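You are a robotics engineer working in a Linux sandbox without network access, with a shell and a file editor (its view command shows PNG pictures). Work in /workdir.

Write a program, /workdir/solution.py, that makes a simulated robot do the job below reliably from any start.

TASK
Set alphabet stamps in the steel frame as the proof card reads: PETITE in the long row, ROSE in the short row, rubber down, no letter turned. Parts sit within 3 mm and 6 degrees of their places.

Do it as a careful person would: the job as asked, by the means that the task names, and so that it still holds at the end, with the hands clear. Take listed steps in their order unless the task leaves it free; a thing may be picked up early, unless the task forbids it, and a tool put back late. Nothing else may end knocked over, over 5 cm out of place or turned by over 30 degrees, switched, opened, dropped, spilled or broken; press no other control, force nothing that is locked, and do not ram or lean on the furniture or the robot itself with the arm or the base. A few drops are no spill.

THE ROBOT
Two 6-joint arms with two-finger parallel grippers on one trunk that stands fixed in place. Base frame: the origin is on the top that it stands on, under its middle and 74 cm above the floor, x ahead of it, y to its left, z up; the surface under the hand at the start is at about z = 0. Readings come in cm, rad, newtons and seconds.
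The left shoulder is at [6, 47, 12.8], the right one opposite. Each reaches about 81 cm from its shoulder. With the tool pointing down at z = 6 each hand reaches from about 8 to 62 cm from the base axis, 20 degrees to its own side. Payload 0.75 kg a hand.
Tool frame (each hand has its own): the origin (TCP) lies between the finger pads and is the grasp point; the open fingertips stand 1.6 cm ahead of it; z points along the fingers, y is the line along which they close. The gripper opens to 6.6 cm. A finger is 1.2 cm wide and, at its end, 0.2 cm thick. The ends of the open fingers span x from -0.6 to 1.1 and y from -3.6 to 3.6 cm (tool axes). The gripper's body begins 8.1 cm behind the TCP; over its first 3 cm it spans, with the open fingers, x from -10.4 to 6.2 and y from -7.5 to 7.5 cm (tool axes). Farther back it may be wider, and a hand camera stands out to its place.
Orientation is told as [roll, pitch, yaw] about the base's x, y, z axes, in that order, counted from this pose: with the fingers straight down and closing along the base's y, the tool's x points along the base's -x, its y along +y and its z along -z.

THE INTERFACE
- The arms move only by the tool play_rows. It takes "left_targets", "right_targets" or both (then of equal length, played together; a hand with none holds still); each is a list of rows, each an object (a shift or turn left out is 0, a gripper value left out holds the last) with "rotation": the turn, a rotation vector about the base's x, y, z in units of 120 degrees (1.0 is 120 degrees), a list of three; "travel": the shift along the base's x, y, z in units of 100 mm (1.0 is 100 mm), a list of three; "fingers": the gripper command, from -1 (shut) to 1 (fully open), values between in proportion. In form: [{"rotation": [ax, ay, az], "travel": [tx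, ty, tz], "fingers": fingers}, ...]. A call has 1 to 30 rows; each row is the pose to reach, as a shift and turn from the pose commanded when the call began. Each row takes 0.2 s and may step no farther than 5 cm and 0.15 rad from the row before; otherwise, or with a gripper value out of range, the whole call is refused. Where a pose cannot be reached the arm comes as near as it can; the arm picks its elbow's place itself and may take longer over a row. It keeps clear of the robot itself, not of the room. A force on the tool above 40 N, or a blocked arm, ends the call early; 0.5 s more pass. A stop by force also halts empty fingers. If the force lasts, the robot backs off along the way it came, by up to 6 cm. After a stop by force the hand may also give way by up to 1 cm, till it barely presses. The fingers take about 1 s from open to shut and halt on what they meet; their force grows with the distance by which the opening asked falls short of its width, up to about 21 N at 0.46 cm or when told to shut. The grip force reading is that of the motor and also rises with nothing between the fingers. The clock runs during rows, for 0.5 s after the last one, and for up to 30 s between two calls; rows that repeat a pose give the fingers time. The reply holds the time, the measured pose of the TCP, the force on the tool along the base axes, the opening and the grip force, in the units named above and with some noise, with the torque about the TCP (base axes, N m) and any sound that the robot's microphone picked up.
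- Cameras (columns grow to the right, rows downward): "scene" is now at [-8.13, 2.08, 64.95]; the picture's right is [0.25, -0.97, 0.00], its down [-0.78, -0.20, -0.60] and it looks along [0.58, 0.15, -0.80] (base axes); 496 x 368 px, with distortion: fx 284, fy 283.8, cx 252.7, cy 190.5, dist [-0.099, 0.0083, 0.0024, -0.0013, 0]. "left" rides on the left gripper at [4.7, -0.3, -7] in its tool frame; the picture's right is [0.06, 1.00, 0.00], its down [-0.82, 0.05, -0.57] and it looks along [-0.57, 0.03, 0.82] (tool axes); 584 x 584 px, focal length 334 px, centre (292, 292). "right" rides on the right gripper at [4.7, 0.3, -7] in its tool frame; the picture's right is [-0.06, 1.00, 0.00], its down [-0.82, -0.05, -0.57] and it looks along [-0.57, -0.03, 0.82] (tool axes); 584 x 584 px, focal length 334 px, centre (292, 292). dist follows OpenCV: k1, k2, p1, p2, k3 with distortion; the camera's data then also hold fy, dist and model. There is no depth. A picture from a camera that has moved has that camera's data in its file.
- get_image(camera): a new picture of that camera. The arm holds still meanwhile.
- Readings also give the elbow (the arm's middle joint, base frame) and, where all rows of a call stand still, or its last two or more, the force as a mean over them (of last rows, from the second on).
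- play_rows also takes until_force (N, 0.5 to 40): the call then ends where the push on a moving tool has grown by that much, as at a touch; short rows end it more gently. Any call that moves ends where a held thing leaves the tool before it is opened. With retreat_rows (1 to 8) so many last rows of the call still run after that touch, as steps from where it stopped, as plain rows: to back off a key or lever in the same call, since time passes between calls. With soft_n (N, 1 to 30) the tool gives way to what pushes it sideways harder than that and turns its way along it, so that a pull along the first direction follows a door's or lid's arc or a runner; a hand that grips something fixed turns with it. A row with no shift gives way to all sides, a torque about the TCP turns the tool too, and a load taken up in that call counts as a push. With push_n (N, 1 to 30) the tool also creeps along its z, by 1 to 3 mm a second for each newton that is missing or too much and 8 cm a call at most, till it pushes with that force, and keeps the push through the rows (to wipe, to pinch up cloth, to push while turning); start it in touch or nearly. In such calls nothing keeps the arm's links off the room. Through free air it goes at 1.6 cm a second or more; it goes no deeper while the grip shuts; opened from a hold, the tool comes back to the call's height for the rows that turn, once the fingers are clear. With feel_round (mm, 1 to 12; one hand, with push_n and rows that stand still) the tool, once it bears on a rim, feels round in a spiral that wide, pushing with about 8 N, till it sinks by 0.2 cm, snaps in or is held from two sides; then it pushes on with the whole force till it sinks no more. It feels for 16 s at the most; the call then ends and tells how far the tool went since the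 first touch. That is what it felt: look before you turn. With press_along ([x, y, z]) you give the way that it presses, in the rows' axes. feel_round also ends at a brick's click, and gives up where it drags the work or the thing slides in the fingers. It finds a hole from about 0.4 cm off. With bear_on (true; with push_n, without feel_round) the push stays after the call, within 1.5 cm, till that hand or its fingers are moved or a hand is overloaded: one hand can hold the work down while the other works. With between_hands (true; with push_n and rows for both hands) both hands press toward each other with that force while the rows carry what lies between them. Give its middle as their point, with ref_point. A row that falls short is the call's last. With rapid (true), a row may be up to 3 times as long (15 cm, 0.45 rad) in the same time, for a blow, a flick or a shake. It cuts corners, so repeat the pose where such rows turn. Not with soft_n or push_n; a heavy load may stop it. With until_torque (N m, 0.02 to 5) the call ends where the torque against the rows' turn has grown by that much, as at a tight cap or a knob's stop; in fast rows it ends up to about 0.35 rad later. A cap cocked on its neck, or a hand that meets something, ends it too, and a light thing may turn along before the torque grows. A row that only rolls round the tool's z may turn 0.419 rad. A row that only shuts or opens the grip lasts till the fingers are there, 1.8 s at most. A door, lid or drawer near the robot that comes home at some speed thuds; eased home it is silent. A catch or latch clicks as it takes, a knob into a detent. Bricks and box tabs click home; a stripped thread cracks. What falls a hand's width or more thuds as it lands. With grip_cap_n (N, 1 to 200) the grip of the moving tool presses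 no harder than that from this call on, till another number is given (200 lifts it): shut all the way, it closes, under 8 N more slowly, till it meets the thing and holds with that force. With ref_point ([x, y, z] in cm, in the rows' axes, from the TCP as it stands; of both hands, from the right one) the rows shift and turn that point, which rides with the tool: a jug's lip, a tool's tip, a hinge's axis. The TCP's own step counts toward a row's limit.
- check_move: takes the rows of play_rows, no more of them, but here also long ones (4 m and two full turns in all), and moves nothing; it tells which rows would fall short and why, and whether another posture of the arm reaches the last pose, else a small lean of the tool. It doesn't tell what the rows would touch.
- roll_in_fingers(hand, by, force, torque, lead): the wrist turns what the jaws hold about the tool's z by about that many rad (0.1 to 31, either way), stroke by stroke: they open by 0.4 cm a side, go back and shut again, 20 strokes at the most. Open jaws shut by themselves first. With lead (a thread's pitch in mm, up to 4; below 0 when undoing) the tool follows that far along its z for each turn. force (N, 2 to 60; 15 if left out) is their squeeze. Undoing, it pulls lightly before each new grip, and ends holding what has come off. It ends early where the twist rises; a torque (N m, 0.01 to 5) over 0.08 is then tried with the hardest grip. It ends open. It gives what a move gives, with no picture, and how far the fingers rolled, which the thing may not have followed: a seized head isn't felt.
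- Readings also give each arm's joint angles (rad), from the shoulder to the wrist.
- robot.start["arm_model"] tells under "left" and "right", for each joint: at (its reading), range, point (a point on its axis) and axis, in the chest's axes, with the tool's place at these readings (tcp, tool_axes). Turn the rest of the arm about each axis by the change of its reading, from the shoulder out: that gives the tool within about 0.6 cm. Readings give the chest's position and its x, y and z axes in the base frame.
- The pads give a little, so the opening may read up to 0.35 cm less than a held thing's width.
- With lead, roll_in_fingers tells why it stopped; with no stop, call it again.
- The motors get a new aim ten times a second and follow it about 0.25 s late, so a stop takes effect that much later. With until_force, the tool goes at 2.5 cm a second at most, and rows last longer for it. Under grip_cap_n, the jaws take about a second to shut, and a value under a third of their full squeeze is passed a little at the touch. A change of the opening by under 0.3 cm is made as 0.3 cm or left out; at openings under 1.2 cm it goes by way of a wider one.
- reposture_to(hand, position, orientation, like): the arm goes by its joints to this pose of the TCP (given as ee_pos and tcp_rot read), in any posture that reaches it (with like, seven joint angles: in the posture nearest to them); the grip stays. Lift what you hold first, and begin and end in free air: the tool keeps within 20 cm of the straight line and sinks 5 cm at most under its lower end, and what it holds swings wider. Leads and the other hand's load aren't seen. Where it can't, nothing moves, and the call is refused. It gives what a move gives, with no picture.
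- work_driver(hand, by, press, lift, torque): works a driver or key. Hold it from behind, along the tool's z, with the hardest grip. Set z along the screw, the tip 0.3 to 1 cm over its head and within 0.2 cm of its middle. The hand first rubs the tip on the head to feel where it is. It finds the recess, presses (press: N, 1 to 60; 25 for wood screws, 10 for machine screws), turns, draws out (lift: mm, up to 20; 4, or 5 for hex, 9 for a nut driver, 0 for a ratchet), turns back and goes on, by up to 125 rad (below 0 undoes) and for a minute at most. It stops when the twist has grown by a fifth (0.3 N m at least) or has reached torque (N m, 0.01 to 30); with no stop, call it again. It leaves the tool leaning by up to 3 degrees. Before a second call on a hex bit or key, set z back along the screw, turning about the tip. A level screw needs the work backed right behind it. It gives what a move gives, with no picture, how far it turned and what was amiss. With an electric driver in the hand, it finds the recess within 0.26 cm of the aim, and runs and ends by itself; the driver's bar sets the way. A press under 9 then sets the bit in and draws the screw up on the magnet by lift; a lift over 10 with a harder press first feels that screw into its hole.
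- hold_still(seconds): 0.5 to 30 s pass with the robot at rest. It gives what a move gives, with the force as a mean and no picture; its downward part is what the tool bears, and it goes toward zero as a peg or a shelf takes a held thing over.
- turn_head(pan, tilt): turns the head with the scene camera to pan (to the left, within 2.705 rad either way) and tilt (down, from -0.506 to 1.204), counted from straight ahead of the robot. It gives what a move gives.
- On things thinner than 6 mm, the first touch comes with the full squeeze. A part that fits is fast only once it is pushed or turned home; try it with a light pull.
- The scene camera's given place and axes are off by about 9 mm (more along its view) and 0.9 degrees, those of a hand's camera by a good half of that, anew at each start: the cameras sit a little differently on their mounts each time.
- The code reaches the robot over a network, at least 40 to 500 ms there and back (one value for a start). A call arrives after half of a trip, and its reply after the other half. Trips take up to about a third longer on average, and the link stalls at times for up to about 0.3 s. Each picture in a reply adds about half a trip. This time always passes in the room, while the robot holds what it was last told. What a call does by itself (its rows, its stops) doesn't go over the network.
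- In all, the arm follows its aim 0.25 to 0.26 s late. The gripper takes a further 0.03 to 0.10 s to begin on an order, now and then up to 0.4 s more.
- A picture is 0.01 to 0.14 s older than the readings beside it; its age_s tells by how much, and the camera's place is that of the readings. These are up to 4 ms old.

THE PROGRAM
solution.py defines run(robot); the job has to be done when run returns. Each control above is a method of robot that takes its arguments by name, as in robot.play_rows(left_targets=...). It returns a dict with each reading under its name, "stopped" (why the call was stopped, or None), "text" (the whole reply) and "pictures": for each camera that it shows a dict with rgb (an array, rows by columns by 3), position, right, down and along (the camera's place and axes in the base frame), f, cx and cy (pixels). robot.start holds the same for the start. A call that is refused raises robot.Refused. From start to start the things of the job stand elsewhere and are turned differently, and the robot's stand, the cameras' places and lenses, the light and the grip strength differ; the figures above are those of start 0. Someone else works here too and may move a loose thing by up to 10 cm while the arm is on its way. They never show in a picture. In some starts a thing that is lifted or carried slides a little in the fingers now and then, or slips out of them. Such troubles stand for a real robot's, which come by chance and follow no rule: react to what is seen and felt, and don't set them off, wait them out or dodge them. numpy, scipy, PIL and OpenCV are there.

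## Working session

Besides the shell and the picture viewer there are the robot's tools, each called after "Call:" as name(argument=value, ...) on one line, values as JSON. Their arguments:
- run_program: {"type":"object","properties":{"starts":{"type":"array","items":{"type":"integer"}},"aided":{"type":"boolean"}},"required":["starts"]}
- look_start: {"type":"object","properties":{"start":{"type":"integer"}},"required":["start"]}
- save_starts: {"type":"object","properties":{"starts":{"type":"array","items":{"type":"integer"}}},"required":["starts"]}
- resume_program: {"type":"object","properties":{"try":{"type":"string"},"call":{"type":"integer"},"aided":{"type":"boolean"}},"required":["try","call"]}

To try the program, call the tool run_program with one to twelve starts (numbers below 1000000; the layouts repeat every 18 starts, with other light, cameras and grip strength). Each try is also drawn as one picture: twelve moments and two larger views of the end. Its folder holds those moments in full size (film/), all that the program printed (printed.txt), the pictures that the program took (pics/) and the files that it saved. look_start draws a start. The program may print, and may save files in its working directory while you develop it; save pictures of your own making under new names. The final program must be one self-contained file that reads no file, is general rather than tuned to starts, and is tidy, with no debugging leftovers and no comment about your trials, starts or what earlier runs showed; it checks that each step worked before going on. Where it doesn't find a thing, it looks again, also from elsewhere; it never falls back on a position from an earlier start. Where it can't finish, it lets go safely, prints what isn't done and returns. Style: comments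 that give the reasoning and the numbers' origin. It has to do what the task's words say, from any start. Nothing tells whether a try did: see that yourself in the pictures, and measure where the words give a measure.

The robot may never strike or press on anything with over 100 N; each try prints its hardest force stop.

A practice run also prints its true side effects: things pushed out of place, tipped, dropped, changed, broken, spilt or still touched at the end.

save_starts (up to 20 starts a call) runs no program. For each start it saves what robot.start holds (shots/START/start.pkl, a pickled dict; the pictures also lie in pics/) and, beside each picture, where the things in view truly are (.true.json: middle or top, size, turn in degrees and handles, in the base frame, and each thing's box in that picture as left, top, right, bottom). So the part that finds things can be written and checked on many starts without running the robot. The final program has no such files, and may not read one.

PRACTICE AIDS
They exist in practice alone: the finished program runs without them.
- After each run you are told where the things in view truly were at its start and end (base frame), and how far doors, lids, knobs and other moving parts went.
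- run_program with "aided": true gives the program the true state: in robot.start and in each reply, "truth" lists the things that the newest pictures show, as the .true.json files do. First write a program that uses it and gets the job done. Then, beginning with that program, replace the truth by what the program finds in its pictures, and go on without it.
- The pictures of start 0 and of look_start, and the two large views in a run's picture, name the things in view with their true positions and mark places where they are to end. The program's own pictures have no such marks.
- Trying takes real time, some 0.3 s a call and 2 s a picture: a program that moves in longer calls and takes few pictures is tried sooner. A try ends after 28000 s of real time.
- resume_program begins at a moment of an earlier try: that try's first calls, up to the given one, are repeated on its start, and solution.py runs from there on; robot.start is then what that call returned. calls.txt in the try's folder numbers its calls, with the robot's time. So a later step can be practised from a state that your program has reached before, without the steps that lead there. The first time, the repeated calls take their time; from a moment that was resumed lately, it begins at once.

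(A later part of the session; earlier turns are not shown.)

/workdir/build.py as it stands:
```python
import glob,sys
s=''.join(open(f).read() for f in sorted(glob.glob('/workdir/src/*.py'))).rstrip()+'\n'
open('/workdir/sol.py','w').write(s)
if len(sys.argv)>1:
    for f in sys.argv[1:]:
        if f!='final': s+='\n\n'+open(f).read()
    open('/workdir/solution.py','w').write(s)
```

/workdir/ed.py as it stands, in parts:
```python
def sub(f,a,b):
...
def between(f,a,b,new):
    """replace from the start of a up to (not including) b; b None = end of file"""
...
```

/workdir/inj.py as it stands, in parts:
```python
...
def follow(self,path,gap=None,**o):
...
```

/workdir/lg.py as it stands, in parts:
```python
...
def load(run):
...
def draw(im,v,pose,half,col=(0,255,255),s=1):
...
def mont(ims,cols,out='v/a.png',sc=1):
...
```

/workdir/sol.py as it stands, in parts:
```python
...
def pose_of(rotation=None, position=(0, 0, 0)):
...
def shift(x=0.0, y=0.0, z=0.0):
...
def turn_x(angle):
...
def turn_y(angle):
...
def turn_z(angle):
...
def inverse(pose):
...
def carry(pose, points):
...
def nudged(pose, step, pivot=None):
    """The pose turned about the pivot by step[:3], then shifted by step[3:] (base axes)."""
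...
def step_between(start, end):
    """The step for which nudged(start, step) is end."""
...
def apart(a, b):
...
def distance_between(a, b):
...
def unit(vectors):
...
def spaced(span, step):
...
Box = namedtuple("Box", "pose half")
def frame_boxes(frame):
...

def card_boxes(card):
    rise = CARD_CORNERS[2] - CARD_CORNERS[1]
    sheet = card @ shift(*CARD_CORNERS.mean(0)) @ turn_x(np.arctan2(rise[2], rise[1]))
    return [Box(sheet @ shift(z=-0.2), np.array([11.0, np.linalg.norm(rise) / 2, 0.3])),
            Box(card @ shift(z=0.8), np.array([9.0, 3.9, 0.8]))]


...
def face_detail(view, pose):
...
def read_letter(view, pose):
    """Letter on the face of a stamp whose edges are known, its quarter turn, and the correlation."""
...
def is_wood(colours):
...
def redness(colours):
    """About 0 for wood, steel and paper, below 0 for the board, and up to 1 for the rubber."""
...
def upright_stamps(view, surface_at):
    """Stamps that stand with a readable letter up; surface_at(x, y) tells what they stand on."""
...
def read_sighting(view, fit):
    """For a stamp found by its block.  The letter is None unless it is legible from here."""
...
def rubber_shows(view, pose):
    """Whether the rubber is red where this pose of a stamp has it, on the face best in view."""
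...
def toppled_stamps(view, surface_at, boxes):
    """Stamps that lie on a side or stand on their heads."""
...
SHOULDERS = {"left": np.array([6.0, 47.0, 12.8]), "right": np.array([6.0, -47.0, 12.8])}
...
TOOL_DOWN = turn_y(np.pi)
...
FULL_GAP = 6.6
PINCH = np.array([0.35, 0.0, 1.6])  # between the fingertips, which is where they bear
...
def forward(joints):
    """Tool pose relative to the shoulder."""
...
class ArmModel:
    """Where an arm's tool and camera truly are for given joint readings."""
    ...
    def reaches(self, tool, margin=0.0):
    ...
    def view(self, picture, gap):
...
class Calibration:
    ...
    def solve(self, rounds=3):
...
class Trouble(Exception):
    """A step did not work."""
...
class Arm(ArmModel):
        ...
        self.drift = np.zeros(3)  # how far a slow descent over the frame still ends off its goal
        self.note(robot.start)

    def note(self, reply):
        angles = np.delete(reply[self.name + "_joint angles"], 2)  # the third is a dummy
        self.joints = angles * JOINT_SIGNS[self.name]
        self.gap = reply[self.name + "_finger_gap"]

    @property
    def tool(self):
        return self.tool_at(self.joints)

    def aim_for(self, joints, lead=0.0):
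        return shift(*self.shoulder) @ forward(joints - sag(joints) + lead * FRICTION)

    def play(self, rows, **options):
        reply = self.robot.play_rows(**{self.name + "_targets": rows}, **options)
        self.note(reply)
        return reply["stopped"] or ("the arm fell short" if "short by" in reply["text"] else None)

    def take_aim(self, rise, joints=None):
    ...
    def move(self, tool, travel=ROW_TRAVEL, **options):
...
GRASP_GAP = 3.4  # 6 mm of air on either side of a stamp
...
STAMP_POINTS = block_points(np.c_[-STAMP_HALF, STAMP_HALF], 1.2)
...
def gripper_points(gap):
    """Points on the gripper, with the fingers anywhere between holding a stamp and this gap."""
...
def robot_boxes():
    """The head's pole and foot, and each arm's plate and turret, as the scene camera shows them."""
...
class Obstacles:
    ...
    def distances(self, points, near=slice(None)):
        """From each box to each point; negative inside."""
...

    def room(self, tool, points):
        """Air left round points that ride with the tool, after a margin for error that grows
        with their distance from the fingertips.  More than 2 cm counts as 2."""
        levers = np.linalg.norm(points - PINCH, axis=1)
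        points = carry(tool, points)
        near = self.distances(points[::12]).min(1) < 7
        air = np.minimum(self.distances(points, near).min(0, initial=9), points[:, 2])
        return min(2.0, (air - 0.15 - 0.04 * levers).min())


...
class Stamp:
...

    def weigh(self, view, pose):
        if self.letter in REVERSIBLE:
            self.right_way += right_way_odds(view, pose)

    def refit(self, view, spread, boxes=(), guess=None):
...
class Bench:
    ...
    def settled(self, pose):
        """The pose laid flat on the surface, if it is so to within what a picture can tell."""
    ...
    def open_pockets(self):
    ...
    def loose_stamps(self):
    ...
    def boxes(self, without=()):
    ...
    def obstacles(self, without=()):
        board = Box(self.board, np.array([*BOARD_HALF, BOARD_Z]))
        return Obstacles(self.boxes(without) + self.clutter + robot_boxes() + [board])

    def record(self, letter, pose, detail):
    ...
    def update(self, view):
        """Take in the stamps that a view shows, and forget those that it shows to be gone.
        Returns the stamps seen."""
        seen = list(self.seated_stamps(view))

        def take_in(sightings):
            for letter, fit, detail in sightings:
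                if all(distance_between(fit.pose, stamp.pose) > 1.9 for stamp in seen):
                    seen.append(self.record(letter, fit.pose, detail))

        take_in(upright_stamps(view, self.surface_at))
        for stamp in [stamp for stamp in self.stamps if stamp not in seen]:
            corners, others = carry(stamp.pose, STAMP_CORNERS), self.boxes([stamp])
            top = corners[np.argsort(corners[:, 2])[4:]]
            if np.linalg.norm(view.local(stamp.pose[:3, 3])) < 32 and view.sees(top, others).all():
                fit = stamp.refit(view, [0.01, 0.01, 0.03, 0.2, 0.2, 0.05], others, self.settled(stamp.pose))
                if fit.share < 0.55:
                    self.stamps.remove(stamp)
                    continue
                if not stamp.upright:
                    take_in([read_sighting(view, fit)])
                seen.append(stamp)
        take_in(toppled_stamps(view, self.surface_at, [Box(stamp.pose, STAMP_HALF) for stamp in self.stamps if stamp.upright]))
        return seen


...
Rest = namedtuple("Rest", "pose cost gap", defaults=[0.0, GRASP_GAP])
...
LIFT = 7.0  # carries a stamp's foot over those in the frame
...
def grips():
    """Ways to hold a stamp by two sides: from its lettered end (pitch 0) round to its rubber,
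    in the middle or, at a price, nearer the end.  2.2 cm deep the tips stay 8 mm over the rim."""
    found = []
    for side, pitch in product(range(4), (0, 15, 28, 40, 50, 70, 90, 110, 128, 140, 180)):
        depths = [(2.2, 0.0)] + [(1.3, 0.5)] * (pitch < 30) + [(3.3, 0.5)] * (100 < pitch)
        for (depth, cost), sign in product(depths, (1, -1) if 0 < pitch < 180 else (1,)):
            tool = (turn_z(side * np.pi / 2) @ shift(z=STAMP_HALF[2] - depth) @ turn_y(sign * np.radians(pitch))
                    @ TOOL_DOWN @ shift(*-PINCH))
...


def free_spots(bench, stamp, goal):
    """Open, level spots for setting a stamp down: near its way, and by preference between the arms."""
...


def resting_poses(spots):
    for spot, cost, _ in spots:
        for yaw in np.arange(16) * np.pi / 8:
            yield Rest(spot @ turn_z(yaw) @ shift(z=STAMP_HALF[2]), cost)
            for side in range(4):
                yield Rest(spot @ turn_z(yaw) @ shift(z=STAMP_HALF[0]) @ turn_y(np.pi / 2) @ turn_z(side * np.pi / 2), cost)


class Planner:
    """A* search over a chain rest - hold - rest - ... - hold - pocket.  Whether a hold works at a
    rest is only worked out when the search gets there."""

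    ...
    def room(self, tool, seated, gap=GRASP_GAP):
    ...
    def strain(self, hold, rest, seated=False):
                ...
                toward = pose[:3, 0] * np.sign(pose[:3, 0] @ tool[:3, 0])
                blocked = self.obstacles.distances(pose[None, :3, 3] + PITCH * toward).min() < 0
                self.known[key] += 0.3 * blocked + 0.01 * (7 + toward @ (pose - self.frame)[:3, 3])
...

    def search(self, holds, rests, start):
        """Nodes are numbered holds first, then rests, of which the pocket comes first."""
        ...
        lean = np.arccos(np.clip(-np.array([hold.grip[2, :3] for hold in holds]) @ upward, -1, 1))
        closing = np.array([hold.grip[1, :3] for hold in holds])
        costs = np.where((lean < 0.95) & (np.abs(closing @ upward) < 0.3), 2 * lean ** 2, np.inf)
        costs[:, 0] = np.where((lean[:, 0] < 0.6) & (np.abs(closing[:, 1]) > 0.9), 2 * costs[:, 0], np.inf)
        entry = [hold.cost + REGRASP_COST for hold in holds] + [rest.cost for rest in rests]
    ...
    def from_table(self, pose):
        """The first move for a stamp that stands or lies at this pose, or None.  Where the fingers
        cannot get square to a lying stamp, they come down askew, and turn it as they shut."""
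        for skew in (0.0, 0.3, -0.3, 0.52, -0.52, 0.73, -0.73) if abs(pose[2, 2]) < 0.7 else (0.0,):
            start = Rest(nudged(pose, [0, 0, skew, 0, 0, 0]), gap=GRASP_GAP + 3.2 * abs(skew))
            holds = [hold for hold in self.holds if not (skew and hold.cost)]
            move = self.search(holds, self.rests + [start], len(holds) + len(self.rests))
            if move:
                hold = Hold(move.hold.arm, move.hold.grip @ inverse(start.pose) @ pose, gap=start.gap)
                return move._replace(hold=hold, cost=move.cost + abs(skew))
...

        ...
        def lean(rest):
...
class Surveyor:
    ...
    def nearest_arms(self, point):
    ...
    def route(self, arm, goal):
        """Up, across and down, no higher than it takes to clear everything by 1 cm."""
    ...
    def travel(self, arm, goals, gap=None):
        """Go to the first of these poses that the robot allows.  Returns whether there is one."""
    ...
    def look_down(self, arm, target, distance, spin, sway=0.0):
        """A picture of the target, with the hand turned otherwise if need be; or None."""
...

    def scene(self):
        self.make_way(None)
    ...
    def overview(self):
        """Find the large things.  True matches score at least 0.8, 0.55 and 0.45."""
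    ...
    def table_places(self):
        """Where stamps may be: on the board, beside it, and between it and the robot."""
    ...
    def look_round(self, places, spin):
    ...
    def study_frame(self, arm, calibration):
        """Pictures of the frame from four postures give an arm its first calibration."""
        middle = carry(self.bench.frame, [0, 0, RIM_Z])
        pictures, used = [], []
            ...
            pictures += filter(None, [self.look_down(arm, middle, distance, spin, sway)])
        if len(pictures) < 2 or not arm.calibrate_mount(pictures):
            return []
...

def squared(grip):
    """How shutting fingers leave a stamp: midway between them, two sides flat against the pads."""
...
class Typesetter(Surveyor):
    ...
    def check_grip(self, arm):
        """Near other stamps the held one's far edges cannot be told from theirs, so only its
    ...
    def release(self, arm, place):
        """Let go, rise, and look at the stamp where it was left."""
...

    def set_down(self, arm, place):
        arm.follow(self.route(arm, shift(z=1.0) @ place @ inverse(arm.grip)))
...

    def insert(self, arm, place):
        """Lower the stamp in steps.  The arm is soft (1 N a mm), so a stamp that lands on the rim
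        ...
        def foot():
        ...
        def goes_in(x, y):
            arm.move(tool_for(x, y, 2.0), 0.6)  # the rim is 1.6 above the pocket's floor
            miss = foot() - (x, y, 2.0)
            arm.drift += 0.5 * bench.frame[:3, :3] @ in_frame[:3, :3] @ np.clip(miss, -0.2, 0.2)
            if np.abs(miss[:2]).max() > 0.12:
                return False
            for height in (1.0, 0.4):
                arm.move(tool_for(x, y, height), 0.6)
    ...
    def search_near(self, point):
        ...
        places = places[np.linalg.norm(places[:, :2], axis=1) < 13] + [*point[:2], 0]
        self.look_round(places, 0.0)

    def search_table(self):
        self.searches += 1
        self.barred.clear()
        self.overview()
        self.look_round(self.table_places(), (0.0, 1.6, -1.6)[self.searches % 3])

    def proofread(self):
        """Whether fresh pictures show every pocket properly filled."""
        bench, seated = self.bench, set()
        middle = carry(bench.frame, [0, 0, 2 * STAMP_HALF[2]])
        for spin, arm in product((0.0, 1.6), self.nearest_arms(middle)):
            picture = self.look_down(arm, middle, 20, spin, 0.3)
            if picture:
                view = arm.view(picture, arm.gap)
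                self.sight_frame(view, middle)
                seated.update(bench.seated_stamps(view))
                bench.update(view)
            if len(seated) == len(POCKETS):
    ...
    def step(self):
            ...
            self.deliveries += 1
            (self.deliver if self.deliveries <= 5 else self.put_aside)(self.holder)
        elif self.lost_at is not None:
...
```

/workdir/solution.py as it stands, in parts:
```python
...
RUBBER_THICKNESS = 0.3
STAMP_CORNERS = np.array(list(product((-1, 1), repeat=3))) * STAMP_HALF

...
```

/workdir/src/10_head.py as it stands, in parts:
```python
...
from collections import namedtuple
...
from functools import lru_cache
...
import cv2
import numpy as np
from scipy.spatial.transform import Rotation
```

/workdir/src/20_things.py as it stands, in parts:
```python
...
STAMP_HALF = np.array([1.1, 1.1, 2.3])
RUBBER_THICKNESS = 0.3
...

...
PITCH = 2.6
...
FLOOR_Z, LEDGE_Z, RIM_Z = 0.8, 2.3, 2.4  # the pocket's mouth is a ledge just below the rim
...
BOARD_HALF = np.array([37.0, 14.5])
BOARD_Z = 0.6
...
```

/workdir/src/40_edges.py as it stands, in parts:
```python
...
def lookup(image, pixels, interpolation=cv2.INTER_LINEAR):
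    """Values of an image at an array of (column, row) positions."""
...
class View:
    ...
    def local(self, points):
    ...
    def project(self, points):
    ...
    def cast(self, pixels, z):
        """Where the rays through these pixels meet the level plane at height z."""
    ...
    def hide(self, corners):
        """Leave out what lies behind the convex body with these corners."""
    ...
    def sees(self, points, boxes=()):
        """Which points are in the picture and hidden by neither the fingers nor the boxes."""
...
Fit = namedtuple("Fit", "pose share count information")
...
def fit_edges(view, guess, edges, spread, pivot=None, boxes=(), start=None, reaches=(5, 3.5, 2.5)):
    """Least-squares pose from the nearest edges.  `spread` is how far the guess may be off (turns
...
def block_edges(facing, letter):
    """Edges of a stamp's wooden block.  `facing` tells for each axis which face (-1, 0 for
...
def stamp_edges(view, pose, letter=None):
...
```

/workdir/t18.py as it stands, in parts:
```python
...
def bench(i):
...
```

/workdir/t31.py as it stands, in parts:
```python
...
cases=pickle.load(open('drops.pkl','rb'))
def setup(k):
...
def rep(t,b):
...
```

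```bash
cd /workdir && export OMP_NUM_THREADS=1 OPENBLAS_NUM_THREADS=1 && python3 - <<'EOF'
from ed import *
s=open('src/40_edges.py').read()
if 'edge-on' not in s:
    between('40','def stamp_edges(','def face_edges','''def stamp_edges(view, pose, letter=None):
    """A face seen within 0.1 rad of edge-on is left out: its edges cannot be told apart."""
    eye = carry(inverse(pose), view.pose[:3, 3])
    facing = np.sign(eye) * (np.abs(eye) - STAMP_HALF > 0.1 * np.linalg.norm(eye))
    return block_edges(tuple(facing.astype(int)), letter)


''')
EOF
cat > src/55_stray.py <<'EOF'
# ---------------------------------------------------------------------------------------------
# Finding a fallen stamp, which can rest on the frame at any height and slant
# ---------------------------------------------------------------------------------------------

def stray_marks(view, grounds, boxes):
    """An image that is 1 where wood or rubber shows, and -1 elsewhere.  It is 0 where that tells
    nothing: on the known boxes, and off the grounds, which are the surfaces that are not wooden."""
    colours, others = view.image[..., :3], deepcopy(view)
    for pose, half in boxes:
        if view.local(carry(pose, UNIT_CORNERS * half))[:, 2].min() > 1:
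            others.hide(carry(pose, UNIT_CORNERS * half))
    below = view.cast(np.indices(view.blind.shape[::-1]).T, BOARD_Z)
    telling = np.any([(np.abs(carry(inverse(pose), below)) < half)[..., :2].all(2) for pose, half in grounds], 0)
    marks = np.where(is_wood(colours) | (redness(colours) > 0.25), 1, -1)
    return cv2.GaussianBlur((marks * telling * (others.blind == 0)).astype(np.float32), (0, 0), 1.5)


def stray_guesses(views, marks, point):
    """Poses near the point that put a stamp on the marks in all views at once, the best first.
    They start turned at random, and each keeps those random steps that improve it."""
    random, count = np.random.default_rng(0), 300

    def cover(points):
        return np.mean([lookup(image, view.project(points)).mean(1) for view, image in zip(views, marks)], 0)

    def score(turns, places):
        return cover(STAMP_POINTS @ turns.as_matrix().transpose(0, 2, 1) + places[:, None])

    places = np.array(list(product(spaced((-13, 13), 0.7), spaced((-13, 13), 0.7), spaced((1.5, 8.5), 0.7))))
    places += [*point[:2], 0]
    places = np.tile(places[np.argmax(cover(places[:, None] + 0.6 * UNIT_CORNERS))], (count, 1))
    turns = Rotation.from_quat(random.normal(size=(count, 4)))
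    scores = score(turns, places)
    for size in np.geomspace(0.5, 0.03, 120):
        turned = Rotation.from_rotvec(random.normal(0, size / 2, (count, 3))) * turns
        moved = places + random.normal(0, size, (count, 3))
        trial = score(turned, moved)
        better = (trial > scores)[:, None]
        turns = Rotation.from_quat(np.where(better, turned.as_quat(), turns.as_quat()))
        places, scores = np.where(better, moved, places), np.maximum(trial, scores)
    return [pose_of(turns[k].as_matrix(), places[k]) for k in np.argsort(-scores)[:100:5] if scores[k] > 0.25]


def fit_in_views(views, pose, boxes):
    """The pose of a stamp that suits its edges in all views, and how much of them it confirms."""
    for reach in (7, 5, 3, 2):
        spread = reach ** 2 * np.array([0.003] * 3 + [0.007] * 3)
        fits = [fit_edges(view, pose, stamp_edges(view, pose), spread, boxes=boxes, reaches=[reach]) for view in views]
        pull = sum(fit.information @ step_between(pose, fit.pose) for fit in fits)
        pose = nudged(pose, np.linalg.solve(sum(fit.information for fit in fits) + np.eye(6), pull))
    return pose, np.mean(sorted(fit.share for fit in fits)[-2:])


def stray_stamp(views, point, grounds, boxes, hiding):
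    marks = [stray_marks(view, grounds, boxes) for view in views]
    fits = [fit_in_views(views, guess @ turn_x(flip), hiding)
            for guess, flip in product(stray_guesses(views, marks, point), (0, np.pi))]
    fits = [(pose, share) for pose, share in fits if share > 0.7 and any(
        rubber_shows(view, pose) or (face_detail(view, pose) > 7 and read_letter(view, pose)[2] > 0.8) for view in views)]
    return max(fits, key=lambda fit: fit[1], default=(None, 0))


EOF
python3 - <<'EOF'
from ed import *
s=open('src/10_head.py').read()
if 'Rotation' not in s:
    sub('10','from copy import copy','from copy import copy, deepcopy')
    sub('10','import numpy as np\n','import numpy as np\nfrom scipy.spatial.transform import Rotation\n')
    sub('20','STAMP_CORNERS = np.array(list(product((-1, 1), repeat=3))) * STAMP_HALF','UNIT_CORNERS = np.array(list(product((-1, 1), repeat=3)))\nSTAMP_CORNERS = UNIT_CORNERS * STAMP_HALF')
EOF
cat > t35.py <<'EOF'
from t31 import *
import cv2
ks=[int(x) for x in sys.argv[1:]] or [0,1,3,6,7,10,11,13,16,17,19,26,27,28,31,32,33,34,35,39,42,43]
ims=[];out=[]
for k in ks:
    t,b,vs,a=setup(k); t0=time.time()
    for v in vs: b.update(v)
    near=Obstacles(frame_boxes(b.frame))
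    b.stamps=[s for s in b.stamps if s.pocket or near.distances(s.pose[None,:3,3]).min()>2.6]
    sh=[]
    for _ in range(4):
        grounds=[frame_boxes(b.frame)[0],Box(b.board,np.array([*BOARD_HALF,BOARD_Z]))]
        pose,share=stray_stamp(vs,b.frame[:3,3],grounds,b.boxes()[3:],b.boxes())
        if pose is None: break
        b.stamps.append(Stamp(None,pose,15)); T=[x for e in cases[k][3] for x in e['truth'] if 'letter' in x['name']]
        sh.append('%.2f%s'%(share,'' if min(np.linalg.norm(x['centre']-pose[:3,3]) for x in T)<.7 else '!'))
    out.append('%d: %s %s %.0fs'%(k,rep(t,b),' '.join(sh),time.time()-t0))
    if len(ks)<=8:
      for v,e in zip(vs,cases[k][3]):
        im=cv2.imread(e['file']); m=stray_marks(v,grounds,b.boxes()[3:len(b.boxes())-len(sh)]); m=cv2.cvtColor((m*127+128).astype(np.uint8),cv2.COLOR_GRAY2BGR)
        for s in b.loose_stamps(): lg.draw(im,v,s.pose,STAMP_HALF)
        c=tuple(np.clip(v.project(np.array(t['centre'])),0,583).tolist()); ims+=[cv2.getRectSubPix(x,(200,170),c) for x in (im,m)]
print(' | '.join(out))
if ims: lg.mont(ims,6)
EOF
python3 build.py && python3 t35.py
```

```text
0: None d 0.15 tilt 41/58 0.71 2s | 1: MISS  1s | 3: MISS  2s | 6: MISS  1s | 7: MISS  1s | 10: None d 0.14 tilt 0/0 0.99 0.98 2s | 11: None d 0.17 tilt 19/20 0.98 2s | 13: MISS  1s | 16: None d 0.93 tilt 11/102 0.70! 1s | 17: MISS  1s | 19: MISS 0.97 2s | 26: MISS  1s | 27: MISS  1s | 28: None d 0.60 tilt 30/90 0.72 2s | 31: MISS  1s | 32: MISS  1s | 33: MISS  1s | 34: None d 0.03 tilt 0/0 0.84 0.98 2s | 35: MISS 0.85 2s | 39: MISS  1s | 42: MISS  1s | 43: None d 0.99 tilt 0/0 1.00! 0.71! 0.71! 3s
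```

```bash
cd /workdir && export OMP_NUM_THREADS=1 OPENBLAS_NUM_THREADS=1 && python3 t35.py 0 6 27 31 33 39
```

```text
0: None d 0.15 tilt 41/58 0.71 2s | 6: MISS  1s | 27: MISS  1s | 31: MISS  1s | 33: MISS  1s | 39: MISS  1s
```

View /workdir/v/a.png

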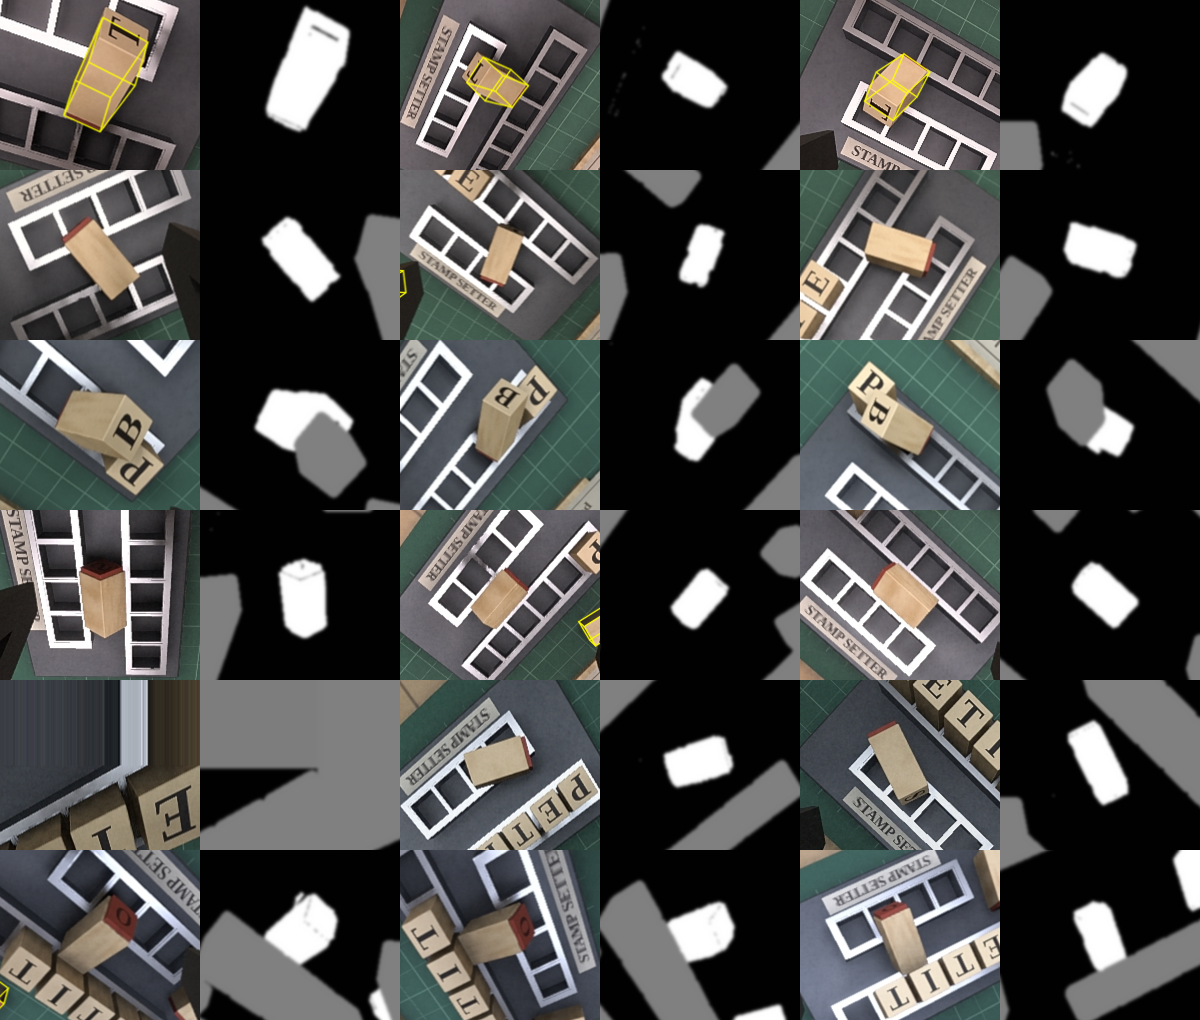

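```bash
cd /workdir && export OMP_NUM_THREADS=1 OPENBLAS_NUM_THREADS=1 && python3 - <<'EOF'
from ed import *
between('55','def stray_marks','def fit_in_views','''def stray_marks(view, grounds, boxes):
    """An image that is 1 where wood or rubber shows, and -1 elsewhere.  It is 0 where wood tells
    nothing: on the known boxes, and off the grounds, which are the surfaces of other colours."""
    colours, others = view.image[..., :3], deepcopy(view)
    for corners in (carry(pose, UNIT_CORNERS * half) for pose, half in boxes):
        if view.local(corners)[:, 2].min() > 1:
            others.hide(corners)
    below = view.cast(np.indices(view.blind.shape[::-1]).T, BOARD_Z)
    telling = np.any([(np.abs(carry(inverse(pose), below)) < half)[..., :2].all(2) for pose, half in grounds], 0)
    marks = np.where(is_wood(colours) | (redness(colours) > 0.25), telling & (others.blind == 0), -1)
    return cv2.GaussianBlur((marks * (view.blind == 0)).astype(np.float32), (0, 0), 3)


@lru_cache(None)
def stamp_facets():
    """The middles of small patches that cover a stamp, and their normals times their areas."""
    middles, normals, counts = [], [], np.array([4, 4, 8])
    for axis, sign in product(range(3), (-1, 1)):
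        spans = [[sign] if k == axis else np.linspace(-1, 1, 2 * counts[k] + 1)[1::2] for k in range(3)]
        face = np.array(list(product(*spans))) * STAMP_HALF
        area = 4 * np.delete(STAMP_HALF, axis).prod() / len(face)
        middles.append(face)
        normals.append(np.tile(sign * area * np.eye(3)[axis], (len(face), 1)))
    return np.concatenate(middles), np.concatenate(normals)


def stray_guesses(views, marks, point):
    """Poses near the point at which a stamp covers the marks in all views at once.  They start
    turned at random, and each keeps those random steps that improve it."""
    random, count = np.random.default_rng(0), 120

    def cover(turns, places):  # in square cm
        middles, normals = (part @ turns.as_matrix().transpose(0, 2, 1) for part in stamp_facets())
        return np.mean([(lookup(image, view.project(middles + places[:, None]))
                         * np.maximum(np.einsum("npk,nk->np", normals, unit(view.pose[:3, 3] - places)), 0)).sum(1)
                        for view, image in zip(views, marks)], 0)

    places = np.array(list(product(spaced((-13, 13), 0.7), spaced((-13, 13), 0.7), spaced((1.5, 8.5), 0.7))))
    cubes = places[:, None] + [*point[:2], 0] + 0.6 * UNIT_CORNERS
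    marked = sum(lookup(image, view.project(cubes)).sum(1) for view, image in zip(views, marks))
    places = np.tile(cubes[np.argmax(marked)].mean(0), (count, 1))
    turns = Rotation.from_quat(random.normal(size=(count, 4)))
    scores = cover(turns, places)
    for size in np.geomspace(0.5, 0.03, 150):
        turned = Rotation.from_rotvec(random.normal(0, size / 2, (count, 3))) * turns
        moved = places + random.normal(0, size, (count, 3))
        trial = cover(turned, moved)
        better = (trial > scores)[:, None]
        turns = Rotation.from_quat(np.where(better, turned.as_quat(), turns.as_quat()))
        places, scores = np.where(better, moved, places), np.maximum(trial, scores)
    return [pose_of(turns[k].as_matrix(), places[k]) for k in np.argsort(-scores)[:60:3] if scores[k] > 1]


''')
EOF
python3 build.py && python3 t35.py
```

```text
0: None d 0.41 tilt 59/58 0.98 2s | 1: None d 0.43 tilt 68/67 1.00 0.94 3s | 3: None d 0.40 tilt 89/90 0.98 1.00 0.96 4s | 6: None d 0.21 tilt 89/90 0.99 2s | 7: None d 0.24 tilt 89/90 1.00 0.99 3s | 10: None d 0.14 tilt 0/0 0.99 0.98 3s | 11: MISS  1s | 13: None d 0.49 tilt 18/18 0.93 2s | 16: None d 0.15 tilt 102/102 0.98 2s | 17: MISS 0.88 3s | 19: MISS  2s | 26: None d 1.24 tilt 64/90 0.99! 0.93! 3s | 27: None d 0.10 tilt 32/34 0.94 2s | 28: None d 0.14 tilt 87/90 0.95 0.90 3s | 31: None d 0.37 tilt 90/90 1.00 2s | 32: None d 0.36 tilt 61/61 0.91 0.98 3s | 33: None d 0.09 tilt 89/90 0.96 2s | 34: None d 0.03 tilt 0/0 0.99 0.98 3s | 35: None d 0.26 tilt 95/90 0.98 0.98 0.97 4s | 39: MISS  1s | 42: None d 0.91 tilt 89/90 0.94! 2s | 43: None d 0.99 tilt 0/0 1.00! 0.95! 3s
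```

```bash
cd /workdir && export OMP_NUM_THREADS=1 OPENBLAS_NUM_THREADS=1 && python3 - <<'EOF'
from ed import *
between('55','def fit_in_views',None,'''def fit_in_views(views, pose, boxes):
    """Fit a stamp's edges in all views together.  The share is that of the second best view."""
    for reach in (7, 5, 3, 2):
        spread = reach ** 2 * np.array([0.003] * 3 + [0.007] * 3)
        fits = [fit_edges(view, pose, stamp_edges(view, pose), spread, boxes=boxes, reaches=[reach])
                for view in views]
        pull = sum(fit.information @ step_between(pose, fit.pose) for fit in fits)
        pose = nudged(pose, np.linalg.solve(sum(fit.information for fit in fits) + np.eye(6), pull))
    share = sorted(fit.share * (fit.count > 25) for fit in fits)[-2]
    return Fit(pose, share, sum(fit.count * fit.share ** 3 for fit in fits), None)


def stray_stamps(views, point, frame, board, boxes):
    """Stamps near the point, on the frame or the board, that are none of the known boxes."""
    sightings, examined = [], list(boxes)
    for _ in range(4):
        marks = [stray_marks(view, [frame_boxes(frame)[0], board_box(board)], examined) for view in views]
        guesses = stray_guesses(views, marks, point)
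        if not guesses:
            break
        fits = [fit_in_views(views, guess @ turn_x(flip), boxes + frame_boxes(frame))
                for guess, flip in product(guesses, (0, np.pi))]
        pose = guesses[0]
        for fit in sorted(fits, key=lambda fit: -fit.count):
            sighting = read_sighting(max(views, key=lambda view: face_detail(view, fit.pose)), fit)
            if fit.share > 0.8 and (sighting.letter or any(rubber_shows(view, fit.pose) for view in views)):
                sightings.append(sighting)
                pose = fit.pose
                break
        examined.append(Box(pose, STAMP_HALF))
    return sightings


''')
sub('30','def card_boxes(card):','''def board_box(board):
    return Box(board, np.array([*BOARD_HALF, BOARD_Z]))


def card_boxes(card):''')
sub('80','''        board = Box(self.board, np.array([*BOARD_HALF, BOARD_Z]))
        return Obstacles(self.boxes(without) + self.clutter + robot_boxes() + [board])''','''        return Obstacles(self.boxes(without) + self.clutter + robot_boxes() + [board_box(self.board)])''')
sub('85','''        closing = np.array([hold.grip[1, :3] for hold in holds])
        costs = np.where((lean < 0.95) & (np.abs(closing @ upward) < 0.3), 2 * lean ** 2, np.inf)
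        costs[:, 0] = np.where((lean[:, 0] < 0.6) & (np.abs(closing[:, 1]) > 0.9), 2 * costs[:, 0], np.inf)''','''        across_row = np.array([abs(hold.grip[1, 1]) > 0.9 for hold in holds])
        costs = np.where(lean < 0.95, 2 * lean ** 2, np.inf)
        costs[:, 0] = np.where((lean[:, 0] < 0.6) & across_row, 2 * costs[:, 0], np.inf)''')
EOF
cat > t35.py <<'EOF'
from t31 import *
import cv2
ks=[int(x) for x in sys.argv[1:]] or range(44)
out=[]; saved=[]
for k in ks:
    t,b,vs,a=setup(k); t0=time.time()
    for v in vs: b.update(v)
    near=Obstacles(frame_boxes(b.frame)); old=[s for s in b.stamps if not s.pocket and near.distances(s.pose[None,:3,3]).min()<2.6]
    for L,fit,det in stray_stamps(vs,b.frame[:3,3],b.frame,b.board,b.boxes(old)[3:]):
        b.stamps=[s for s in b.stamps if s not in old or distance_between(s.pose,fit.pose)>2.2]+[Stamp(L,fit.pose,det)]
    tf=[x for e in cases[k][3] for x in e['truth'] if 'frame' in x['name']][0]; t=dict(t,centre=t['centre']+np.r_[b.frame[:2,3]-tf['centre'][:2],0])
    s=min(b.stamps,key=lambda s:np.linalg.norm(s.pose[:3,3]-t['centre'])); r=rep(t,b); m=None
    if r!='MISS':
        saved.append((k,b,s))
        m=Planner([ArmModel(n) for n in SHOULDERS],b,s,b.open_pockets()[-1],[]).from_table(s.pose)
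    out.append('%d: %s %s'%(k,r,'' if m else 'NOPLAN'))
print(' | '.join(out)); pickle.dump(saved,open('strays.pkl','wb'))
EOF
python3 build.py && python3 t35.py
```

```text
0: T d 0.02 tilt 59/58  | 1: P d 0.16 tilt 68/67 NOPLAN | 2: None d 0.32 tilt 97/97  | 3: None d 0.09 tilt 89/90  | 4: None d 0.07 tilt 89/90  | 5: None d 0.13 tilt 89/90  | 6: None d 0.05 tilt 89/90  | 7: None d 0.11 tilt 91/90 NOPLAN | 8: None d 0.05 tilt 89/90  | 9: R d 0.06 tilt 0/0  | 10: S d 0.08 tilt 0/0  | 11: Q d 0.06 tilt 19/20  | 12: None d 0.07 tilt 89/90  | 13: Q d 0.22 tilt 18/18  | 14: None d 0.18 tilt 95/95  | 15: None d 0.07 tilt 90/90  | 16: None d 0.11 tilt 102/102  | 17: MISS NOPLAN | 18: E d 0.17 tilt 0/0  | 19: Q d 0.22 tilt 72/72  | 20: None d 0.09 tilt 90/90  | 21: None d 0.16 tilt 178/180 NOPLAN | 22: None d 0.15 tilt 89/90  | 23: None d 0.40 tilt 88/96  | 24: None d 0.38 tilt 89/90 NOPLAN | 25: None d 0.34 tilt 179/180 NOPLAN | 26: None d 0.52 tilt 90/90  | 27: B d 0.09 tilt 32/34  | 28: None d 0.11 tilt 87/90  | 29: None d 0.07 tilt 89/90  | 30: None d 0.07 tilt 90/90 NOPLAN | 31: None d 0.10 tilt 90/90 NOPLAN | 32: T d 0.12 tilt 61/61  | 33: None d 0.08 tilt 89/90  | 34: L d 0.05 tilt 0/0  | 35: None d 0.22 tilt 95/90 NOPLAN | 36: None d 0.16 tilt 89/90 NOPLAN | 37: None d 0.19 tilt 89/90  | 38: None d 0.07 tilt 90/90 NOPLAN | 39: None d 1.60 tilt 89/116 NOPLAN | 40: None d 0.16 tilt 94/90  | 41: None d 0.61 tilt 90/90  | 42: None d 0.14 tilt 89/90  | 43: E d 0.19 tilt 0/0 
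```

```bash
cd /workdir && export OMP_NUM_THREADS=1 OPENBLAS_NUM_THREADS=1; cat > t36.py <<'EOF'
import pickle,time,sys
from sol import *
arms=[ArmModel(n) for n in SHOULDERS]
for k,b,s in pickle.load(open('strays.pkl','rb')):
    P=Planner(arms,b,s,b.open_pockets()[-1],[]); t0=time.time()
    if P.from_table(s.pose): continue
    t0=time.time()-t0
    def best(tools,gap):
        r=[(P.obstacles.room(t,gripper_points(gap)),n) for n,t in tools if t[2,2]<-.58 and any(a.reaches(t,.1) and a.reaches(shift(z=LIFT)@t) for a in arms)]
        return '%.2f %s'%max(r) if r else '-'
    cur=[('',s.pose@inverse(g)) for g,c in grips()]
    more=[((p,d,o),s.pose@turn_z(side*np.pi/2)@shift(z=2.3-d)@turn_y(np.radians(p))@shift(z=o)@TOOL_DOWN@shift(*-PINCH)) for side in range(4) for p in range(-180,180,10) for d in (1.0,2.2,3.5) for o in (0,.5)]
    print(k,carry(inverse(b.frame),s.pose[:3,3]).round(1),'%.1fs'%t0,'now',best(cur,3.4),'gap2.8',best(cur,2.8),'more',best(more,3.4),'both',best(more,2.8))
EOF
python3 t36.py
```

```text
1 [ 0.4 -0.2  3.2] 0.1s now -0.19  gap2.8 0.04  more 0.05 (-40, 1.0, 0.5) both 0.26 (-90, 1.0, 0.5)
7 [0.3 4.4 3.6] 1.5s now -0.04  gap2.8 0.19  more 0.46 (-80, 3.5, 0.5) both 0.47 (-90, 3.5, 0.5)
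21 [13.6 -0.1  2.3] 0.1s now 0.03  gap2.8 0.03  more 0.32 (170, 3.5, 0.5) both 0.34 (-180, 3.5, 0.5)
24 [14.4  0.3  1.2] 0.1s now -0.61  gap2.8 -0.56  more -0.20 (-120, 3.5, 0.5) both -0.18 (-120, 3.5, 0.5)
25 [1.3 8.4 2.4] 0.1s now 1.34  gap2.8 1.34  more 1.64 (-180, 3.5, 0.5) both 1.76 (-180, 3.5, 0.5)
30 [-4.   9.7  1.1] 0.1s now -0.11  gap2.8 -0.07  more 0.34 (60, 1.0, 0.5) both 0.51 (60, 1.0, 0.5)
31 [1.1 0.6 2.7] 0.1s now -0.94  gap2.8 -0.72  more -0.70 (90, 3.5, 0.5) both -0.48 (90, 3.5, 0.5)
35 [1.2 2.9 6.3] 2.5s now 0.89  gap2.8 0.90  more 1.11 (-80, 3.5, 0.5) both 1.12 (80, 3.5, 0.5)
36 [-8.7 -2.3  1.9] 2.4s now 0.68  gap2.8 0.70  more 1.30 (90, 1.0, 0.5) both 1.39 (90, 1.0, 0.5)
38 [5.  9.3 1.1] 0.1s now -0.24  gap2.8 -0.13  more 0.17 (50, 1.0, 0.5) both 0.33 (50, 1.0, 0.5)
39 [0.9 0.2 1.9] 0.1s now -0.06  gap2.8 -0.06  more 0.01 (90, 2.2, 0.5) both 0.05 (90, 2.2, 0.5)
```

```bash
cd /workdir && export OMP_NUM_THREADS=1 OPENBLAS_NUM_THREADS=1 && awk '$1>=742 && $1<=778' runs/019_start49/log.txt | cut -c1-130; python3 - <<'EOF'
import lg,numpy as np
from sol import *
np.set_printoptions(precision=2,suppress=True)
d=lg.load('019_start49')
for m in d['moves']:
    if 764<m['n']<778: print(m['n'],m['h'],forward(m['want'])[:3,3]+SHOULDERS[m['h']],forward(m['got'])[:3,3]+SHOULDERS[m['h']],m['force'],m['rows'],m['got'])
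for e in d['pics']:
    if 760<e['n']<778: print(e['n'],[(t['centre'],t['tilt']) for t in e['truth'] if 'letter o' in t['name']],e['by'][2:5])
EOF
```

```text
742 TROUBLE Trouble the stamp has moved in the fingers ['deliver', 'insert', 'goes_in', 'foot', 'check_grip']
744   grip [ 0.33 -0.14  0.52] [-0.23 -0.13 -0.46] 2.13 O odds 65
748   grip [ 0.11 -0.07  0.38] [-0.01 -0.02 -0.05] 2.13 O odds 66
748 INSERT O right [-1.3 -2.3] turn 0 cam +1
750     foot [-0.99 -4.12 37.18] rot [ 1.  -0.4  0.1] sh 0.79 n 124 F [0.1, 0.5, 14.7]
752     foot [-0.25 -1.81 37.36] rot [ 2.2 -0.9 -0.1] sh 0.79 n 131 F [-2.2, -7.1, 21.6]
754     foot [-0.04 -1.4  37.27] rot [ 1.5 -0.6 -0. ] sh 0.79 n 132 F [-1.6, -6.6, 9.7]
756 TROUBLE Trouble the stamp has moved in the fingers ['deliver', 'insert', 'goes_in', 'foot', 'check_grip']
758   grip [-0.07 -0.22 -0.01] [-0.02 -0.01 -0.45] 2.13 O odds 71
762   grip [ 0.03 -0.1   0.27] [ 0.   -0.01 -0.07] 2.13 O odds 74
762 INSERT O right [-1.3 -2.3] turn 0 cam +1
764     foot [-0.99 -2.68 37.31] rot [ 1.1 -0.4 -0.2] sh 0.77 n 126 F [0.2, 1.2, 14.6]
766     foot [ 0.   -0.22 37.43] rot [ 2.3 -0.9 -0.1] sh 0.79 n 133 F [-1.2, -5.7, 22.6]
768 TROUBLE Trouble the stamp has moved in the fingers ['deliver', 'insert', 'goes_in', 'foot', 'check_grip']
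772   release [0. 0. 0.] [0. 0. 0.]
777   UPDATE gone ['O(11.7,6.3,3.2|179|3)'] new ['None(16.4,6.6,1.1|91|89)']
777 TROUBLE Trouble the O has gone missing ['put_aside', 'release', 'lose']
777 SEARCH_NEAR [11.73  6.28  3.16]
765 right [26.63  1.55  6.07] [26.84  1.83  8.83] [-1.2, -5.7, 22.6] 6 [ 1.18  0.61  1.14 -0.02  1.32 -1.97]
767 right [26.65  1.58  4.97] [26.98  2.08  8.41] [-2.1, -6.2, 25.5] 8 [ 1.18  0.61  1.16 -0.02  1.28 -1.97]
771 right [12.04  5.63  5.74] [12.04  5.72  6.12] [-0.3, 0.0, 1.4] 33 [ 1.46  0.7   1.07 -0.02  1.39  1.4 ]
772 right [12.04  5.73  4.12] [12.04  5.89  4.52] [-0.6, 0.5, 1.9] 7 [ 1.46  0.72  1.09 -0.02  1.35  1.4 ]
774 right [12.03  5.87 11.53] [11.96  5.87 11.4 ] [-0.1, 1.0, -3.2] 5 [ 1.46  0.68  0.93 -0.01  1.54  1.4 ]
776 right [12.04  5.75 13.97] [12.03  5.79 13.92] [-1.6, 0.4, -2.4] 2 [ 1.46  0.68  0.85 -0.02  1.63  1.4 ]
762 [([27.0, 1.8, 13.1], 1)] ['study_grip', 'deliver', 'step']
764 [([27.0, 1.9, 7.5], 1)] ['check_grip', 'foot', 'insert']
766 [([27.1, 2.1, 7.5], 2)] ['check_grip', 'foot', 'goes_in']
768 [([27.2, 2.4, 7.5], 1)] ['check_grip', 'foot', 'goes_in']
777 [([16.2, 6.5, 1.1], 90)] ['release', 'put_aside', 'step']
```

```bash
cd /workdir && export OMP_NUM_THREADS=1 OPENBLAS_NUM_THREADS=1 && cat > e5.py <<'EOF'
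from ed import *
# --- bench
sub('80','''    def weigh(self''','''    @property
    def slanted(self):
        return np.abs(self.pose[2, :3]).max() < 0.99

    def weigh(self''')
between('80','''        take_in(upright_stamps(view, self.surface_at))''',None,'''        def confirm(stamps):
            for stamp in stamps:
                corners, others = carry(stamp.pose, STAMP_CORNERS), self.boxes([stamp])
                top = corners[np.argsort(corners[:, 2])[4:]]
                if np.linalg.norm(view.local(stamp.pose[:3, 3])) < 32 and view.sees(top, others).all():
                    fit = stamp.refit(view, [0.01, 0.01, 0.03, 0.2, 0.2, 0.05], others, self.settled(stamp.pose))
                    if fit.share < 0.55:
                        self.stamps.remove(stamp)
                        continue
                    if stamp.slanted or not stamp.upright:
                        take_in([read_sighting(view, fit)])
                    seen.append(stamp)

        # The finders take stamps to rest level, and toppled ones not to rest on the rims.
        confirm([stamp for stamp in self.stamps if stamp.slanted])
        take_in(upright_stamps(view, self.surface_at))
        confirm([stamp for stamp in self.stamps if stamp not in seen])
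        known = [Box(stamp.pose, STAMP_HALF) for stamp in self.stamps if stamp.upright or stamp in seen]
        rims = Obstacles(frame_boxes(self.frame)[1:])
        take_in(sighting for sighting in toppled_stamps(view, self.surface_at, known)
                if rims.distance(sighting.fit.pose) > 0.9)
        return seen

    def add_strays(self, views, point):
        """Take in the stamps round a point that only several views together can place.  These
        also overrule what a single view made of a stamp that touches the frame."""
        frame = Obstacles(frame_boxes(self.frame))
        doubtful = [stamp for stamp in self.loose_stamps() if frame.distance(stamp.pose) < 2.6]
        known = [Box(stamp.pose, STAMP_HALF) for stamp in self.stamps if stamp not in doubtful]
        for letter, fit, detail in stray_stamps(views, point, self.frame, self.board, known + card_boxes(self.card)):
            self.stamps = [stamp for stamp in self.stamps
                           if stamp not in doubtful or distance_between(stamp.pose, fit.pose) > 2.2]
            self.record(letter, fit.pose, detail)


''')
sub('75','''    def room(self, tool, points):''','''    def distance(self, pose):
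        """From the pose's origin to the nearest box."""
        return self.distances(pose[None, :3, 3]).min()

    def room(self, tool, points):''')
sub('85','self.obstacles.distances(pose[None, :3, 3] + PITCH * toward).min() < 0','self.obstacles.distance(shift(*PITCH * toward) @ pose) < 0')
# --- planner
between('85','''    """Ways to hold a stamp''','def free_spots','''    """Ways to hold a stamp by two sides, from its lettered end (pitch 0) round to its rubber.
    2.2 cm deep the tips stay 8 mm over the rim; a hold nearer an end is for tight places."""
    found = []
    for side, pitch in product(range(4), (0, 15, 28, 40, 50, 70, 90, 110, 128, 140, 180)):
        choices = [(2.2, 0.0, 0.0)]  # depth from the lettered end, how far short of the axis, cost
        choices += [(1.3, 0.0, 0.5)] * (pitch < 30) + [(1.1, 0.4, 1.5)] * (30 < pitch < 100)
        choices += [(3.3, 0.0, 0.5)] * (pitch > 100) + [(3.4, 0.4, 1.5)] * (80 < pitch < 130)
        for (depth, short, cost), sign in product(choices, (1, -1) if 0 < pitch < 180 else (1,)):
            tool = (turn_z(side * np.pi / 2) @ shift(z=STAMP_HALF[2] - depth) @ turn_y(sign * np.radians(pitch))
                    @ shift(z=short) @ TOOL_DOWN @ shift(*-PINCH))
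            found.append((inverse(tool), cost))
    return found


''')
between('85','def resting_poses','class Planner','''def resting_poses(spots):
    """Upright, on each side, or (at a price) on its head."""
    for (spot, cost, _), yaw in product(spots, np.arange(16) * np.pi / 8):
        standing, lying = (spot @ turn_z(yaw) @ shift(z=height) for height in STAMP_HALF[[2, 0]])
        yield Rest(standing, cost)
        yield Rest(standing @ turn_y(np.pi), cost + 1)
        for side in range(4):
            yield Rest(lying @ turn_y(np.pi / 2) @ turn_z(side * np.pi / 2), cost)


''')
sub('85','np.where(lean < 0.95, 2 * lean ** 2, np.inf)','np.where(lean < 1.08, 2 * lean ** 2, np.inf)  # flatter than that, the hand meets the table')
between('85','''        """The first move for a stamp that stands''','''            move = self.search(holds''','''        """The first move for a stamp that stands or lies at this pose, or None.  Where the fingers
        cannot get square to a lying stamp, they come down askew, and turn it as they shut.  The last
        resort is to open them less."""
        skews = (0.0, 0.3, -0.3, 0.52, -0.52, 0.73, -0.73) if abs(pose[2, 2]) < 0.2 else (0.0,)
        for skew, gap in [(skew, GRASP_GAP + 3.2 * abs(skew)) for skew in skews] + [(0.0, 2.9)]:
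            start = Rest(nudged(pose, [0, 0, skew, 0, 0, 0]), gap=gap)
            holds = [hold for hold in self.holds if not (skew and hold.cost)]
''')
# --- survey
sub('90','''    def scene(self):''','''    def look_from_all_sides(self, arm, target):
        postures = ((29, 1.6, 0.3), (27, 0.5, 0.0), (22, -0.5, 0.0), (29, -1.6, -0.3))
        pictures = [self.look_down(arm, target, *posture) for posture in postures]
        return [picture for picture in pictures if picture]

    def scene(self):''')
between('90','''        middle = carry(self.bench.frame, [0, 0, RIM_Z])''','''        if len(pictures) < 2''','''        pictures, used = self.look_from_all_sides(arm, carry(self.bench.frame, [0, 0, RIM_Z])), []
''')
# --- job
between('95','    def set_down(self','    def insert(self','''    def lower(self, arm, place):
        """Put the stamp down softly.  Where friction holds the arm up, it is asked for that much more."""
        goal = shift(z=-0.1) @ place @ inverse(arm.grip)
        arm.move(goal, 0.4)
        short = arm.tool[2, 3] - goal[2, 3]
        if short > 0.25:
            arm.move(shift(z=-min(short, 0.5)) @ goal, 0.4)
        self.release(arm, place)

    def set_down(self, arm, place):
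        arm.follow(self.route(arm, shift(z=1.0) @ place @ inverse(arm.grip)))
        self.check_grip(arm)
        self.lower(arm, place)

    def put_aside(self, arm):
        """Free the hand of a stamp that cannot be delivered: lower it onto a free spot as it hangs."""
        obstacles, corners = self.bench.obstacles(), carry(TOOL_DOWN @ arm.grip, STAMP_CORNERS)
        height = max(-corners[:, 2].min(), PINCH[2] + 0.3)
        for spot, yaw in product(free_spots(self.bench, self.held, arm.tool), np.arange(8) * np.pi / 4):
            tool = spot.pose @ turn_z(yaw) @ shift(z=height) @ TOOL_DOWN
            if (arm.reaches(tool, 0.1) and obstacles.room(tool, gripper_points(GRASP_GAP)) > 0
                    and self.travel(arm, [shift(z=2) @ tool])):
                self.lower(arm, tool @ arm.grip)
                return
        raise Trouble("there is no room to set the stamp down")

''')
sub('95','''            miss = foot() - (x, y, 2.0)
''','''            miss = foot() - (x, y, 2.0)
            if miss[2] > 0.9:
                self.lost_at, self.deliveries = place[:3, 3], MOST_DELIVERIES
                raise Trouble("something lies over the pocket")
''')
sub('95','self.deliveries <= 5','self.deliveries <= MOST_DELIVERIES')
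sub('95','def squared(grip):','''MOST_DELIVERIES = 5  # tries with one grip, before the stamp is put aside


def squared(grip):''')
between('95','''        self.look_round(places, 0.0)

    def search_table''','    def proofread','''        self.look_round(places, 0.0)
        self.search_closely(np.r_[point[:2], RIM_Z])

    def search_closely(self, point):
        arm = self.nearest_arms(point)[0]
        views = [arm.view(picture, FULL_GAP) for picture in self.look_from_all_sides(arm, point)]
        for view in views:
            self.bench.update(view)
        if len(views) > 1:
            self.bench.add_strays(views, point)

    def search_table(self):
        self.searches += 1
        self.barred.clear()
        self.overview()
        self.look_round(self.table_places(), (0.0, 1.6, -1.6)[self.searches % 3])
        self.search_closely(carry(self.bench.frame, [(-8, 0, 8)[self.searches % 3], 0, RIM_Z]))

''')
EOF
python3 e5.py && python3 build.py && python3 t36.py; python3 t31.py | tr '|' '\n' | grep -c MISS
```

```text
24 [14.4  0.3  1.2] 0.2s now -0.26  gap2.8 -0.24  more -0.20 (-120, 3.5, 0.5) both -0.18 (-120, 3.5, 0.5)
31 [1.1 0.6 2.7] 0.2s now -0.77  gap2.8 -0.55  more -0.70 (90, 3.5, 0.5) both -0.48 (90, 3.5, 0.5)
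35 [1.2 2.9 6.3] 5.3s now 1.11  gap2.8 1.12  more 1.11 (-80, 3.5, 0.5) both 1.12 (80, 3.5, 0.5)
36 [-8.7 -2.3  1.9] 4.6s now 1.19  gap2.8 1.29  more 1.30 (90, 1.0, 0.5) both 1.39 (90, 1.0, 0.5)
39 [0.9 0.2 1.9] 0.2s now -0.06  gap2.8 -0.06  more 0.01 (90, 2.2, 0.5) both 0.05 (90, 2.2, 0.5)
11
```

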